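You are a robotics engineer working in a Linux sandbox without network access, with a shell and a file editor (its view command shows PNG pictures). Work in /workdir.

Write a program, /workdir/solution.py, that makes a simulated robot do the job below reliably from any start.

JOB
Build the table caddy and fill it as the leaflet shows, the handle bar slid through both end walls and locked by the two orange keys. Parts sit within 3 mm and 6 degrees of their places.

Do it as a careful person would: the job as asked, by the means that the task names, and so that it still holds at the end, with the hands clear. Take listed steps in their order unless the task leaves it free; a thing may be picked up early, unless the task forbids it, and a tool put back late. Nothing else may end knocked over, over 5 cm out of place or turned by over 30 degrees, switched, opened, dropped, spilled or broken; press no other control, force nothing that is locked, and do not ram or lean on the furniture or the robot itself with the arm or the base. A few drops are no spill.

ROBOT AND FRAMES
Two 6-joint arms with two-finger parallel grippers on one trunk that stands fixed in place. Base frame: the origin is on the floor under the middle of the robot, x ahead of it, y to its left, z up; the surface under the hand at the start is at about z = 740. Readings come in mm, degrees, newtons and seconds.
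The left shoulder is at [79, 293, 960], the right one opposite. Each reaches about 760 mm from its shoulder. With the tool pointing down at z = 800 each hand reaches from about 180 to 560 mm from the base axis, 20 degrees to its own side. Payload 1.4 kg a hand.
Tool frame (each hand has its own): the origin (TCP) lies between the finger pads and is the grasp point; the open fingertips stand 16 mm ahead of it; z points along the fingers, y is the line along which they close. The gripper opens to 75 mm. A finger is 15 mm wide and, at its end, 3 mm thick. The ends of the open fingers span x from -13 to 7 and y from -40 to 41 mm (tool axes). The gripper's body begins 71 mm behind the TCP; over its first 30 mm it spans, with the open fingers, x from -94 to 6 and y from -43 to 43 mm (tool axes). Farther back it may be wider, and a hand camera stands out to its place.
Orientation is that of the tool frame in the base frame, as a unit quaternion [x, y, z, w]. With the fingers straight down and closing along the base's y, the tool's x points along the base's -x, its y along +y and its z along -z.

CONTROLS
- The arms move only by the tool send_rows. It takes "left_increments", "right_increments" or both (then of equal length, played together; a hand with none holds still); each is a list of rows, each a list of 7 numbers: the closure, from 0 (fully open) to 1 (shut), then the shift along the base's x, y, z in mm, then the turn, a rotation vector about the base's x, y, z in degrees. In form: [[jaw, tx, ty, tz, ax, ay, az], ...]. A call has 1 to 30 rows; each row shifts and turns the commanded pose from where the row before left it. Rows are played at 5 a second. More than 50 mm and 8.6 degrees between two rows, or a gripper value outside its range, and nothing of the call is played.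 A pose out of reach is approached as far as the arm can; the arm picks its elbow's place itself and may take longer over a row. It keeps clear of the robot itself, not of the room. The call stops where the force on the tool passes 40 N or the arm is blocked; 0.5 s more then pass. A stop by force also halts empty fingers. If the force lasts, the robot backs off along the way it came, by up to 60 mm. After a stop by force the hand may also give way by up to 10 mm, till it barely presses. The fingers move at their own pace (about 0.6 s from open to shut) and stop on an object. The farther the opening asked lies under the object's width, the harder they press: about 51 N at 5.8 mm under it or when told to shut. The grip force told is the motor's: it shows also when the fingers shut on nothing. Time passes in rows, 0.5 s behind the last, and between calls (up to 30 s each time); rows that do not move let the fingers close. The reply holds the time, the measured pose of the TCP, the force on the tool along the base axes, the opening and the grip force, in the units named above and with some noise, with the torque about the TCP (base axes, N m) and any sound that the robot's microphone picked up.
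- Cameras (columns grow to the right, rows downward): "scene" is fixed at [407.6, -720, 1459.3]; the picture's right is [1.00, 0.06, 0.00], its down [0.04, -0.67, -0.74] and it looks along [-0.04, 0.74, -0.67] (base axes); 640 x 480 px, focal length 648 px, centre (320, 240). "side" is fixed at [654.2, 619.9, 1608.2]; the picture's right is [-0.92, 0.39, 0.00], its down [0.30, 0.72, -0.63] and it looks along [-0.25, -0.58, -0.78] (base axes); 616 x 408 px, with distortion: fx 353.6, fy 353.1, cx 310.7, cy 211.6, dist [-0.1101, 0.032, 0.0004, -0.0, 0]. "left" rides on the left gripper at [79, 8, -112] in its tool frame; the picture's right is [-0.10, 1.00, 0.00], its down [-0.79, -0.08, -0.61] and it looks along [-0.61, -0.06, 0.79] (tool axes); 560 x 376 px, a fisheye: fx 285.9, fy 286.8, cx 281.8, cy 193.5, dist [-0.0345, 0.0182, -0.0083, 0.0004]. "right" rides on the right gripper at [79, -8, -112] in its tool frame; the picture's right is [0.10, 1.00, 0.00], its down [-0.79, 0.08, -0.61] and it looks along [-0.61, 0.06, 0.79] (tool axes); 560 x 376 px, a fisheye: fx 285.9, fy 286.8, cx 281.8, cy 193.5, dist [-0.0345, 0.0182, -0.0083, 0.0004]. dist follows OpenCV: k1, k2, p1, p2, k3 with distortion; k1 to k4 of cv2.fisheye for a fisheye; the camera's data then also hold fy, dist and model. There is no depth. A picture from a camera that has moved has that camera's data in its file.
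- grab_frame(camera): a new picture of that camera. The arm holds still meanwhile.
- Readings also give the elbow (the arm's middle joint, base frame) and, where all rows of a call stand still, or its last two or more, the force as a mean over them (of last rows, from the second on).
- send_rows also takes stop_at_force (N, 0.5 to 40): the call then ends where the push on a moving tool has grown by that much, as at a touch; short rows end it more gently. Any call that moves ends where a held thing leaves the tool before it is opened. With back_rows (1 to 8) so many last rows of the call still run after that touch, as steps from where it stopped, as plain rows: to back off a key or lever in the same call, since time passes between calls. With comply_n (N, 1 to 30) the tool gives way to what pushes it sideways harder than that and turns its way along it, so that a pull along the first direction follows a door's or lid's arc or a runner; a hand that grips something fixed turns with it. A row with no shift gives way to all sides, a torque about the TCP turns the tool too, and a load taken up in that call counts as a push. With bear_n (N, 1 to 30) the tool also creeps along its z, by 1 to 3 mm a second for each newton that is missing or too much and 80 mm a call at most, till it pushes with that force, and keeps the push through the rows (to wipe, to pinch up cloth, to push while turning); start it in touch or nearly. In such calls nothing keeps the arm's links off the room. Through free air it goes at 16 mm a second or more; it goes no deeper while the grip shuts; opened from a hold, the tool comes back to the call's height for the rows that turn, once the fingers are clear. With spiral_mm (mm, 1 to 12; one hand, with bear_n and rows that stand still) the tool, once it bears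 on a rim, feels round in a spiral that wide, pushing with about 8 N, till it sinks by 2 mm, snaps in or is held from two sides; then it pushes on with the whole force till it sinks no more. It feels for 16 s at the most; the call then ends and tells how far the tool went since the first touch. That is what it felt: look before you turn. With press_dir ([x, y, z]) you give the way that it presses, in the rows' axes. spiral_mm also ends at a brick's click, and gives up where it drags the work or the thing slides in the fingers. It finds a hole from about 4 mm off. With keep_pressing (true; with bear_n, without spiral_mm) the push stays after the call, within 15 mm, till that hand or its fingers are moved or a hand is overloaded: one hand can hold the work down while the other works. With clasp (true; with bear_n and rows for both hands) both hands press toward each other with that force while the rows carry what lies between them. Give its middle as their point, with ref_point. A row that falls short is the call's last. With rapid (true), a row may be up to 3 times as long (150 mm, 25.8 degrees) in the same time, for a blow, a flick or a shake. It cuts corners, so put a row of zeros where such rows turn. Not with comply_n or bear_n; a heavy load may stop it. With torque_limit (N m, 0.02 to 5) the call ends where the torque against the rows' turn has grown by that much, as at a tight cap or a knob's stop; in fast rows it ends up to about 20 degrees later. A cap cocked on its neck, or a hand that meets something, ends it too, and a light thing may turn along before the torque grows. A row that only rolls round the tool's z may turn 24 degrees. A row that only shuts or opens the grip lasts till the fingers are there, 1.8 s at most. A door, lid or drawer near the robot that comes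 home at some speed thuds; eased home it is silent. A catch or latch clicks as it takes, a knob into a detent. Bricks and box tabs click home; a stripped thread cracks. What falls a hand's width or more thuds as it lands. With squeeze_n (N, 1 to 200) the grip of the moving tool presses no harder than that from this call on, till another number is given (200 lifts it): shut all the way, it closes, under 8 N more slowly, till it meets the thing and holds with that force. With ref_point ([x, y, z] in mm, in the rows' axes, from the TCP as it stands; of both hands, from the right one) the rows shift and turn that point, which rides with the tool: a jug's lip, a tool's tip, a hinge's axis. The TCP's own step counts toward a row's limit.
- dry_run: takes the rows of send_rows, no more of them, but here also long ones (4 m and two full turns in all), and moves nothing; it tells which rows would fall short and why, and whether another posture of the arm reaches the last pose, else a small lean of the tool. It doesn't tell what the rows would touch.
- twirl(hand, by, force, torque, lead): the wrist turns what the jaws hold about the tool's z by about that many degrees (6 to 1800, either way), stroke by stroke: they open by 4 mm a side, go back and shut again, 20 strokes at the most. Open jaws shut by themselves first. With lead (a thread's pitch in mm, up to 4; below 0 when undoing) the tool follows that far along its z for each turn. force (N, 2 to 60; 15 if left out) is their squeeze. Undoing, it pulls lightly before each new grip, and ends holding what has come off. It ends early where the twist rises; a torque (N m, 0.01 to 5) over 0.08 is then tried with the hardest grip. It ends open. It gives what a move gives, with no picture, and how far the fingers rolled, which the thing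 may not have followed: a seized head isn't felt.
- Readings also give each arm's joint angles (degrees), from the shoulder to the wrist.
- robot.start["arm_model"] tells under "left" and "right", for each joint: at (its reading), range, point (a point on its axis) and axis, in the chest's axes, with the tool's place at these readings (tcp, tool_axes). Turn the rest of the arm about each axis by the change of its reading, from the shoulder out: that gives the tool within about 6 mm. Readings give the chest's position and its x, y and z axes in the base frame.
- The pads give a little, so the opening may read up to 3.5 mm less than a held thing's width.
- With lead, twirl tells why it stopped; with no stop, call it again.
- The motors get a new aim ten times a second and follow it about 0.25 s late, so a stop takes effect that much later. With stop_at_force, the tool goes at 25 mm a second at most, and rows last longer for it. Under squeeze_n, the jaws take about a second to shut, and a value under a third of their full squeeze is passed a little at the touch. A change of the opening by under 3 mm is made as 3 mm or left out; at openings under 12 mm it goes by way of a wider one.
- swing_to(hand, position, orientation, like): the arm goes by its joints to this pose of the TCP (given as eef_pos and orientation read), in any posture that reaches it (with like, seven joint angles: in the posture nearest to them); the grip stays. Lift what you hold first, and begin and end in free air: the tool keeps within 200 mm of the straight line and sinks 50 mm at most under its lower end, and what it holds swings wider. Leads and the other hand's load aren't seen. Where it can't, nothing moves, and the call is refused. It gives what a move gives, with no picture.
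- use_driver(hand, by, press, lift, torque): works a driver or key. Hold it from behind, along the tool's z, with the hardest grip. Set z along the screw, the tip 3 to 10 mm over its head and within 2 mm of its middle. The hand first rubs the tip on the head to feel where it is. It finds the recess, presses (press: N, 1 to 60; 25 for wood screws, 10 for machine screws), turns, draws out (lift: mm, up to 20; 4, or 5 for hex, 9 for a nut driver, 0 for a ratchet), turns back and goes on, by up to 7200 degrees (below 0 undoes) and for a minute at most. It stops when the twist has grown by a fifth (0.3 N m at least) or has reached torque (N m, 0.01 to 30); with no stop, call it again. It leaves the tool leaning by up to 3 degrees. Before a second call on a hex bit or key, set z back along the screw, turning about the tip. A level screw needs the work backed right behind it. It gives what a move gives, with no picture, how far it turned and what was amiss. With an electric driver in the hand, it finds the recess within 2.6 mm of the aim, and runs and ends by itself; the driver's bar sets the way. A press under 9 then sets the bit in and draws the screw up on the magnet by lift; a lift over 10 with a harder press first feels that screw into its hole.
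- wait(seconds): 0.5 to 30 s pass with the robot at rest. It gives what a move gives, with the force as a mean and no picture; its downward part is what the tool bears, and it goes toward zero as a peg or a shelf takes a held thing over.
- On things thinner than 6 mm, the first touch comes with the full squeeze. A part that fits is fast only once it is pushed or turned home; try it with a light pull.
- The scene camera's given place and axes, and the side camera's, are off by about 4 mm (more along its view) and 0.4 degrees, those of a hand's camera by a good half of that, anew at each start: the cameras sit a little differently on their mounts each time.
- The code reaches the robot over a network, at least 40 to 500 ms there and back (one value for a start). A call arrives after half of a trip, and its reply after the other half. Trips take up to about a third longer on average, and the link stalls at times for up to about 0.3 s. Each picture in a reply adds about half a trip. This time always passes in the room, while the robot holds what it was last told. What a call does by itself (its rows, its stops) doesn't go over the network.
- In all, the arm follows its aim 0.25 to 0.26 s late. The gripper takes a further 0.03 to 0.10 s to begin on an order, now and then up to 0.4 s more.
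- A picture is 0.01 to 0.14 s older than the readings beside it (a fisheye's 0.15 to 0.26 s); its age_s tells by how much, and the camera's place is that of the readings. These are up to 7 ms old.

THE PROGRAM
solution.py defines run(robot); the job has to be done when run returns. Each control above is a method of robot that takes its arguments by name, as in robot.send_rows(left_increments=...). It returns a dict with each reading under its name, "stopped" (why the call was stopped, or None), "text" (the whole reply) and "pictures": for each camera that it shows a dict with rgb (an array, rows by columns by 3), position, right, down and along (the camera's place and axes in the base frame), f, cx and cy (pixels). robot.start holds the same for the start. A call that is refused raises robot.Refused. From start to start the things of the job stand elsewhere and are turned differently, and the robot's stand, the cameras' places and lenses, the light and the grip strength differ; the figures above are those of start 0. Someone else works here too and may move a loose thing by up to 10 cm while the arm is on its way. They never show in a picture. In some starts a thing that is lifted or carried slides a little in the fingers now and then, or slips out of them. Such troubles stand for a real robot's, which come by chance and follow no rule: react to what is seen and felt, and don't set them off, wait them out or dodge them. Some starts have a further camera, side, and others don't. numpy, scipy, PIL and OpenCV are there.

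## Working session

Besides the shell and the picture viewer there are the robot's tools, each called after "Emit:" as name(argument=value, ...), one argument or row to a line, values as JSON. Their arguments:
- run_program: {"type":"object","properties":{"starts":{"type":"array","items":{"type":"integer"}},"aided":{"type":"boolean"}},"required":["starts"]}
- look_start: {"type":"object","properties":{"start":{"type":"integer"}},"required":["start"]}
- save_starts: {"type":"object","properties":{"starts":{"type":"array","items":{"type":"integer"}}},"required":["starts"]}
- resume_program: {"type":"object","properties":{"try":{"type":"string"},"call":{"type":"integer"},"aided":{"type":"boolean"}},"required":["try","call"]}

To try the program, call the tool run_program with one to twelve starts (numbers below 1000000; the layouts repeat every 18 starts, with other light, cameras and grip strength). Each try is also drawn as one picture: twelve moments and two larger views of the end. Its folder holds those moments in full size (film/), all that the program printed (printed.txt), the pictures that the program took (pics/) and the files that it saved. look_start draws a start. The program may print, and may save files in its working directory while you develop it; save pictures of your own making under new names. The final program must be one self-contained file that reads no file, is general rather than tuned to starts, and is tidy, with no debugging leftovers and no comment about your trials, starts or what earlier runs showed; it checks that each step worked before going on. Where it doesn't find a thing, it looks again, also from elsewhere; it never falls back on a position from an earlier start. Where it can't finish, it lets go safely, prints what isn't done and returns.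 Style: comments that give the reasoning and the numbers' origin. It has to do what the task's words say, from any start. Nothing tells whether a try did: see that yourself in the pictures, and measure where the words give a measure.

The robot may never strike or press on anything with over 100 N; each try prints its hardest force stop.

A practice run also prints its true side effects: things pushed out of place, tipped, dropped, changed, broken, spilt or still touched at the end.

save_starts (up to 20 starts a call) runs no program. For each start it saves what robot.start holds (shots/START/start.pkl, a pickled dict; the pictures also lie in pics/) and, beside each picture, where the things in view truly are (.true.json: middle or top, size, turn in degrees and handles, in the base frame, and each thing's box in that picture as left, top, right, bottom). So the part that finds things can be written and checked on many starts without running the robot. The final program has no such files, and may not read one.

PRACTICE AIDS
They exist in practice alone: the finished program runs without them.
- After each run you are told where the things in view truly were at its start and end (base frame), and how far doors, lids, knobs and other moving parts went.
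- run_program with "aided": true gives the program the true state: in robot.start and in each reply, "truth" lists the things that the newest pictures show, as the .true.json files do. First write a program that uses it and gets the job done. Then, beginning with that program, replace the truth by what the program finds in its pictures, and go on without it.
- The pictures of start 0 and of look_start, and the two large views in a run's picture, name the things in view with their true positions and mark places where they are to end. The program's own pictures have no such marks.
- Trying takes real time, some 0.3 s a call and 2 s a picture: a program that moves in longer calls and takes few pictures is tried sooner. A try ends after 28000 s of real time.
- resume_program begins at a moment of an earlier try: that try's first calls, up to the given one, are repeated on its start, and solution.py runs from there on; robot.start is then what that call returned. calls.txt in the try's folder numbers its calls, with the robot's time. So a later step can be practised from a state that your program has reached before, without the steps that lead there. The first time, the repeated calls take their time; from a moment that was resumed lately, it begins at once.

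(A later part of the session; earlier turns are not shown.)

```bash
cd /workdir; ls; wc -l dev/*.py; cat solution.py; ls runs | tail -20
```

```text
dev
pics
runs
shots
solution.py
start0
tmp
    39 dev/basic.py
    31 dev/cam.py
    89 dev/harness.py
    41 dev/kin.py
    92 dev/s00_math.py
   256 dev/s10_shapes.py
   219 dev/s20_view.py
    97 dev/s25_find.py
    91 dev/s30_chain.py
   224 dev/s40_belief.py
   145 dev/s50_hand.py
   193 dev/s60_plan.py
   183 dev/s70_shop.py
   146 dev/s75_scout.py
   174 dev/s80_hold.py
   212 dev/s82_site.py
   220 dev/s85_build.py
    31 dev/tools.py
  2483 total
import sys; sys.path.insert(0,'/workdir/dev')
from harness import *
@main
def run(robot):
    Builder(robot).build()
015_start4
015_start5
016_start4
017_start4
018_start4
019_start16
019_start4
020_start4
021_start4
022_start4
023_start4
024_start0
024_start1
025_start1
026_start3
026_start5
027_start2
027_start3
027_start6
027_start7
```

```bash
cd /workdir/dev; cat s00_math.py s10_shapes.py
```

```text
import numpy as np
import cv2
from scipy.spatial import ConvexHull
from scipy.spatial.transform import Rotation

# ---------------------------------------------------------------- poses (4 x 4, mm; angles in degrees)

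X, Y, Z = np.eye(3)
DOWN = np.diag([-1.0, 1.0, -1.0])   # the tool's axes with the fingers straight down


def turn(vector):
    """Rotation matrix of a rotation vector in radians."""
    angle = np.sqrt(vector[0] ** 2 + vector[1] ** 2 + vector[2] ** 2)
    if angle < 1e-12:
        return np.eye(3)
    x, y, z = vector[0] / angle, vector[1] / angle, vector[2] / angle
    k = np.array([[0, -z, y], [z, 0, -x], [-y, x, 0]])
    return np.eye(3) + np.sin(angle) * k + (1 - np.cos(angle)) * (k @ k)


def rot(axis, degrees):
    return turn(np.radians(degrees) * np.asarray(axis, float))


def rotvec(r):
    """Rotation vector (radians) of a rotation matrix."""
    v = np.array([r[2, 1] - r[1, 2], r[0, 2] - r[2, 0], r[1, 0] - r[0, 1]]) / 2
    sine, cosine = np.sqrt(v @ v), (r[0, 0] + r[1, 1] + r[2, 2] - 1) / 2
    if cosine < -0.99:
        return Rotation.from_matrix(r).as_rotvec()
    return v if sine < 1e-9 else v * np.arctan2(sine, cosine) / sine


def pose(place=(0, 0, 0), r=None):
    t = np.eye(4)
    t[:3, 3] = place
    if r is not None:
        t[:3, :3] = r
    return t


def level(x, y, z, yaw=0.0):
    return pose((x, y, z), rot(Z, yaw))


def inv(t):
    return pose(-t[:3, :3].T @ t[:3, 3], t[:3, :3].T)


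def put(t, points):
    return np.asarray(points, float) @ t[:3, :3].T + t[:3, 3]


def shifted(t, by):
    return pose(t[:3, 3] + by, t[:3, :3])


def yaw_of(t):
    return np.degrees(np.arctan2(t[1, 0], t[0, 0]))


def wrap(degrees, period=360.0):
    return (degrees + period / 2) % period - period / 2


def unit(v):
    return v / (np.linalg.norm(v, axis=-1, keepdims=True) + 1e-12)


def gap(a, b):
    """Shift (mm) and rotation vector (degrees) that lead from pose a to pose b."""
    return b[:3, 3] - a[:3, 3], np.degrees(rotvec(b[:3, :3] @ a[:3, :3].T))


def blend(a, b, share):
    shift, spin = gap(a, b)
    return pose(a[:3, 3] + share * shift, turn(np.radians(share * spin)) @ a[:3, :3])


def nudge(six):
    """The pose that shifts by six[:3] (mm) and turns by six[3:] (degrees)."""
    return pose(six[:3], turn(np.radians(six[3:])))


def twists(t):
    """Columns: how space moves (shift at the origin, turn) for each of nudge's six numbers at pose t."""
    r, g = t[:3, :3], np.zeros((6, 6))
    g[:3, :3] = r
    g[3:, 3:] = np.radians(r)
    g[:3, 3:] = np.cross(t[:3, 3], g[3:, 3:].T).T
    return g
from s00_math import *

# ---------------------------------------------------------------- the parts' shapes

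# Paints. CUT: the dark laser-cut edges; HIDDEN: the robot itself.
NOTHING, GREEN, WOOD, ORANGE, GREY, CUT, RED, YELLOW, BLACK, WHITE, HIDDEN = range(11)


class Shape:
    """What all shapes share: their convex hull, to keep clear of. Axes: the frame they are drawn in."""
    axes, marks = np.eye(4), None

    def wrap_up(self, corners):
        self.corners = np.array(corners, float)
        self.box = np.array([self.corners.min(0), self.corners.max(0)])
        self.faces = np.unique(ConvexHull(self.corners).equations.round(6), axis=0)
        self.slants = self.faces[np.abs(self.faces[:, :3]).max(1) < 0.999]

    def distance(self, points):
        """A close lower bound on each point's distance from the hull; negative inside."""
        beyond = np.maximum(self.box[0] - points, points - self.box[1])
        far = np.linalg.norm(np.maximum(beyond, 0), axis=1) + np.minimum(beyond.max(1), 0)
        return np.maximum(far, (points @ self.slants[:, :3].T + self.slants[:, 3]).max(1, initial=-np.inf))

    def crossings(self, eye, rays):
        """Which rays pass through the box, and where they enter and leave it along each axis."""
        ends = (self.box[:, None] - eye) / np.where(np.abs(rays) < 1e-9, 1e-9, rays)
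        enter, leave = ends.min(0), ends.max(0)
        near = np.flatnonzero((enter.max(1) < leave.min(1)) & (leave.min(1) > 0))
        return near, enter[near], leave[near]


class Plate(Shape):
    """An outline with holes, cut from a sheet that spans low..high along its normal."""

    def __init__(self, loops, low, high, paint, upright=False, bare_below=-1e9, step=3.0):
        self.low, self.high, self.paint, self.bare_below = low, high, paint, bare_below
        self.axes = pose(r=np.c_[X, Z, -Y] if upright else np.eye(3))
        self.loops = []
        for i, loop in enumerate(loops):   # material lies to the left of each side
            loop = np.array(loop, float)
            area = np.sum(loop[:, 0] * np.roll(loop[:, 1], -1) - loop[:, 1] * np.roll(loop[:, 0], -1))
            self.loops.append(loop if (area > 0) == (i == 0) else loop[::-1])
        self.start = np.vstack(self.loops)
        self.side = np.vstack([np.roll(loop, -1, 0) - loop for loop in self.loops])
        self.wrap_up([(*corner, height) for corner in self.loops[0] for height in (low, high)])
        self.mask = np.zeros(np.int32((self.box[1, 1::-1] - self.box[0, 1::-1]) * 8 + 2), np.uint8)
        cv2.fillPoly(self.mask, [np.int32(np.round((loop - self.box[0, :2]) * 128)) for loop in self.loops], 1, shift=4)
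        self.marks = self._edge_marks(step)

    def _edge_marks(self, step):
        """Points along all edges: place, direction, the two faces' normals, the first face's paint."""
        marks = []
        for index, (start, side) in enumerate(zip(self.start, self.side)):
            length = np.linalg.norm(side)
            if length < 4:
                continue
            count = max(2, int(length / step))
            along = np.r_[side / length, 0]
            for share in (1 + (length - 2) * (np.arange(count) + 0.5) / count) / length:
                a, b = start + share * side
                paint = WOOD if b < self.bare_below else self.paint
                for height, sign in ((self.low, -1), (self.high, 1)):
                    marks.append([a, b, height, *along, 0, 0, sign, along[1], -along[0], 0, paint, index])
        outward = unit(np.c_[self.side[:, 1], -self.side[:, 0]])[:len(self.loops[0])]
        for corner, after, before in zip(self.loops[0], outward, np.roll(outward, 1, 0)):
            if before[0] * after[1] - before[1] * after[0] > 0.05:
                for share in (0.35, 0.65):
                    height = self.low + share * (self.high - self.low)
                    marks.append([*corner, height, 0, 0, 1, *before, 0, *after, 0, CUT, -1])
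        return np.array(marks)

    def cast(self, eye, rays):
        """Distance and paint at which each ray (in the plate's axes) meets the plate."""
        far, paint = np.full(len(rays), np.inf), np.zeros(len(rays), int)
        near, enter, leave = self.crossings(eye, rays)
        if len(near) == 0:
            return far, paint
        d, enter, leave = rays[near, :2], enter[:, 2], leave[:, 2]
        spot = eye[:2] + enter[:, None] * d
        cell = np.int32(np.clip(np.round((spot - self.box[0, :2]) * 8), -1, np.array(self.mask.shape[::-1]) - 1))
        on_face = (self.mask[cell[:, 1], cell[:, 0]] > 0) & (cell.min(1) >= 0) & (enter > 0)
        far[near[on_face]] = enter[on_face]
        paint[near[on_face]] = np.where(spot[on_face, 1] < self.bare_below, WOOD, self.paint)
        near, d, enter, leave = near[~on_face], d[~on_face], enter[~on_face], leave[~on_face]
        offset = self.start - eye[:2]
        det = np.outer(d[:, 0], self.side[:, 1]) - np.outer(d[:, 1], self.side[:, 0])
        det[det == 0] = 1e-12
        t = (offset[:, 0] * self.side[:, 1] - offset[:, 1] * self.side[:, 0]) / det
        share = (np.outer(d[:, 1], offset[:, 0]) - np.outer(d[:, 0], offset[:, 1])) / det
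        hit = (share >= 0) & (share <= 1) & (t > np.maximum(enter, 0)[:, None]) & (t < leave[:, None])
        far[near] = np.where(hit, t, np.inf).min(1, initial=np.inf)
        paint[near] = np.where(np.isfinite(far[near]), CUT, NOTHING)
        return far, paint


class Lump(Shape):
    """A convex solid."""

    def __init__(self, corners, paint=HIDDEN):
        self.paint = paint
        self.wrap_up(corners)

    def cast(self, eye, rays):
        far = np.full(len(rays), np.inf)
        near = self.crossings(eye, rays)[0]
        slope = rays[near] @ self.faces[:, :3].T
        t = -(self.faces[:, :3] @ eye + self.faces[:, 3]) / np.where(slope == 0, 1e-12, slope)
        enter, leave = np.where(slope < 0, t, -np.inf).max(1), np.where(slope < 0, np.inf, t).min(1)
        far[near] = np.where((enter < leave) & (enter > 0), enter, np.inf)
        return far, np.where(np.isfinite(far), self.paint, NOTHING)

    def outline_marks(self, step=3.0):
        """Points along all edges, in Plate's form; they show where one of the edge's two faces is turned away."""
        hull, marks = ConvexHull(self.corners), []
        for i, others in enumerate(hull.neighbors):
            for j in others[others > i]:
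                if hull.equations[i, :3] @ hull.equations[j, :3] < 0.9999:
                    a, b = self.corners[np.intersect1d(hull.simplices[i], hull.simplices[j])]
                    count = max(1, round(np.linalg.norm(b - a) / step))
                    marks += [[*(a + (b - a) * (k + 0.5) / count), *unit(b - a), *hull.equations[i, :3], *hull.equations[j, :3],
                               self.paint, -1] for k in range(count)]
        return np.array(marks)


class Bottle(Shape):
    """A stack of convex round pieces, each given by (radius, height) pairs. The second is the cap."""

    def __init__(self, profiles, paint):
        self.profiles, self.paint = profiles, paint
        ring = np.radians(np.arange(0, 360, 15))
        self.pieces = [Lump([(r * np.cos(a), r * np.sin(a), z) for r, z in profile for a in ring], paint) for profile in profiles]
        self.marks = np.vstack([piece.outline_marks(4.0) for piece in self.pieces])
        self.wrap_up(np.vstack([piece.corners for piece in self.pieces]))

    def cast(self, eye, rays):
        far = np.min([piece.cast(eye, rays)[0] for piece in self.pieces], 0)
        return far, np.where(np.isfinite(far), self.paint, NOTHING)

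    def distance(self, points):
        radius, height = np.hypot(points[:, 0], points[:, 1]), points[:, 2]
        beyond = np.array([[radius - max(r for r, _ in profile), np.maximum(profile[0][1] - height, height - profile[-1][1])]
                           for profile in self.profiles])
        return (np.linalg.norm(np.maximum(beyond, 0), axis=1) + np.minimum(beyond.max(1), 0)).min(0)


class Balls(Shape):
    """An arm, as far as it hides things."""

    def __init__(self, centres, radii):
        self.centres, self.radii = centres, radii

    def cast(self, eye, rays):
        along = rays @ (self.centres - eye).T
        inside = self.radii ** 2 - np.sum((self.centres - eye) ** 2, 1) + along ** 2
        enter = along - np.sqrt(np.maximum(inside, 0))
        far = np.where((inside > 0) & (enter > 0), enter, np.inf).min(1)
        return far, np.where(np.isfinite(far), HIDDEN, NOTHING)


def oblong(x, y, width, height):
    return [(x + i * width / 2, y + j * height / 2) for i, j in ((-1, -1), (1, -1), (1, 1), (-1, 1))]


def rounded(width, height, radius):
    arcs = [(np.array(corner), np.radians(180 + 90 * i + np.array([0, 22.5, 45, 67.5, 90])))
            for i, corner in enumerate(oblong(0, 0, width - 2 * radius, height - 2 * radius))]
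    return np.vstack([corner + radius * np.c_[np.cos(a), np.sin(a)] for corner, a in arcs])


def notches(mouth, root):
    """The three chamfered notches along an edge, from -x to +x."""
    half, lead = SLOT / 2, np.sign(root - mouth) * 2.5
    shape = [(-half - 1.5, mouth), (-half, mouth + lead), (-half, root), (half, root), (half, mouth + lead), (half + 1.5, mouth)]
    return [(x + dx, z) for x in (-PITCH, 0, PITCH) for dx, z in shape]


def diamonds(x, z, spread, size):
    return [[(x + i * spread + k * size, z + j * spread + m * size) for k, m in ((1, 0), (0, 1), (-1, 0), (0, -1))]
            for i, j in ((1, 0), (0, 1), (-1, 0), (0, -1))]


def mirrored(half):
    return half + [(-x, z) for x, z in half[::-1]]


# Sizes in mm, measured from close pictures of the parts. Walls have x along them, z up and their
# origin in the middle of the edge that stands on the base.
PITCH, SLOT = 56.0, 6.4       # between the walls; width of a notch for the 6 mm sheet
BAR_Z, KEY_X = 125.3, 62.8    # the bar's slot over the base; the keys' holes from the bar's middle
TABS = [(x + dx, z) for x in (-28, 28) for dx, z in ((-10, 0), (-10, -7), (-9, -9), (9, -9), (10, -7), (10, 0))]
TABBED = [(-70, 0)] + TABS + [(70, 0), (70, 48)] + notches(48, 23.7)[::-1] + [(-70, 48)]
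SIDE_WALL = Plate([TABBED] + diamonds(-28, 24, 7, 4.3) + diamonds(28, 24, 7, 4.3), -3, 3, GREEN, True, -0.01)
DIVIDER = Plate([TABBED], -3, 3, WOOD, True)
CROSS = Plate([[(-70, 0)] + notches(0, 24.3) + [(70, 0), (70, 48), (-70, 48)]], -3, 3, WOOD, True)
END_WALL = Plate([notches(0, 24.3) + mirrored([(70, 0), (70, 56), (20, 133), (12, 138)]), oblong(0, BAR_Z, 16.6, 6.6)]
                 + diamonds(0, 82, 8.5, 5.3), -3, 3, GREEN, True)
BAR = Plate([mirrored([(86, -8), (89, -7), (89, 7), (86, 8)]), oblong(-KEY_X, 0, 6.6, 7.6), oblong(KEY_X, 0, 6.6, 7.6)],
            -3, 3, WOOD)
KEY = Plate([mirrored([(2.5, -17), (3.5, -15), (3.5, 0), (7, 0), (10, 12), (10, 26), (6, 30)])], -3, 3, ORANGE, True, -0.01, 2)
BASE = Plate([rounded(150, 150, 8)] + [oblong(x, y, 20.4, 6.3) for x in (-28, 28) for y in (-PITCH, 0, PITCH)], -12, 0, WOOD)
LEFT_RACK = Plate([rounded(160, 125, 6)], -18, 0, GREY, step=5)
RIGHT_RACK = Plate([rounded(170, 125, 6)], -18, 0, GREY, step=5)
KEY_BLOCK = Plate([rounded(50, 90, 6)], -24, 0, GREY)
CRADLE = Lump([(x, y, z) for x in (-54, 54) for y in (-19, 19) for z in (-18, -6)])   # under the bar
SHAKER = [[(19, 0), (21, 2.5), (21, 60), (16, 66)], [(17, 66), (17, 75.5), (12, 79.5), (5, 81)]]
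SQUEEZER = [[(19, 0), (21, 2.5), (21, 68), (14, 76)], [(15, 76), (15, 84.5), (4, 86)], [(4, 86), (1.5, 102)]]

# The gripper in tool axes. Each finger is a wedge with a gusset toward -x; y counts from its pad.
FINGER = np.array([(8, -1, 17), (8, 4, 17), (-14, -1, 17), (-14, 4, 17), (8, 0, -71), (8, 25, -60), (8, 25, -71),
                   (-92, 0, -71), (-92, 0, -62), (-92, 9, -71)], float)
FINGERS = [Lump(FINGER * (1, side, 1)) for side in (1, -1)]
PALM = Lump([(x, y, z) for x in (-94, 8) for y in (-44, 44) for z in (-64, -105)])
WRIST = Lump([(x, y, z) for x in (-78, -10) for y in (-34, 34) for z in (-105, -210)])
TIP = np.array([(5.5, 0, 15.5), (-5, 0, 15.5), (5.5, 3.1, 15.5), (-5, 3.1, 15.5), (-18.9, 0, 0), (-28, 0, -14), (7, 0, -14), (7, 7.1, -14)])


def fingertip(side):
    """The exact end of a finger. Its own camera sees it, which tells how that camera sits."""
    tip = Lump(TIP * (1, side, 1), BLACK)
    tip.marks = tip.outline_marks(1.5)
    tip.marks = tip.marks[tip.marks[:, 2] > -12]
    return tip


def hand_bodies(tool, opening):
    return [(PALM, tool), (WRIST, tool)] + [(finger, tool @ pose((0, side * opening / 2, 0))) for finger, side in zip(FINGERS, (1, -1))]


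# The same as balls (x, y, z, radius), to plan moves with.
FINGER_BALLS = np.array([(3.5, 1.5, 13.5, 2), (3.5, 2, 7, 3), (3, 3, -1, 4), (3, 3, -8, 4), (2, 4, -16, 6), (0, 7, -30, 9), (-2, 12, -50, 13),
                         (-3.5, 2, 6, 3), (-7, 3, -3, 4), (-11, 3, -15, 5), (-17, 4, -30, 6), (-28, 4, -48, 8),
                         # closely spaced along the gusset's edge, which may come down on a wall's top
                         (-3.5, 1.5, 13.5, 2), (-8, 1.5, 9.5, 2.5), (-12, 1.5, 5, 2.5), (-16, 1.5, 0.5, 2.5), (-19.5, 1.5, -4.5, 2.5),
                         (-22.5, 1.5, -9.5, 2.5), (-25.5, 1.5, -15, 3), (-29, 2, -21, 4), (-34, 2, -28, 5), (-41, 2, -36, 5),
                         (-49, 3, -45, 6), (-59, 3, -53, 6), (-70, 4, -61, 8), (-86, 4, -65, 8)])
BODY_BALLS = np.array([(x, y, -84, 18) for x in (-82, -57, -32, -6) for y in (-32, 0, 32)]
                      + [(-44, 0, -120, 37), (88, 0, -120, 22), (55, 0, -126, 13), (20, 0, -132, 13)], float)


def hand_balls(opening):
    finger = FINGER_BALLS + (0, opening / 2, 0, 0)
    return np.vstack([finger, finger * (1, -1, 1, 1), BODY_BALLS])


def skin(shape, step=16.0):
    """Small balls all over a carried part."""
    if isinstance(shape, Bottle):
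        return np.array([(x, y, z, 10) for x, y in oblong(0, 0, 16, 16) for z in (9, 28, 47, 64)])
    loop = shape.loops[0][ConvexHull(shape.loops[0]).vertices]
    rim = np.vstack([np.linspace(a, b, int(np.ceil(np.linalg.norm(b - a) / step)), endpoint=False)
                     for a, b in zip(loop, np.roll(loop, -1, 0))])
    rim = np.vstack([rim, (rim[::2] + rim.mean(0)) / 2])
    half = (shape.high - shape.low) / 2
    rim = rim - half * unit(rim - rim.mean(0))
    return np.c_[put(shape.axes, np.c_[rim, np.full(len(rim), shape.low + half)]), np.full(len(rim), half)]
```

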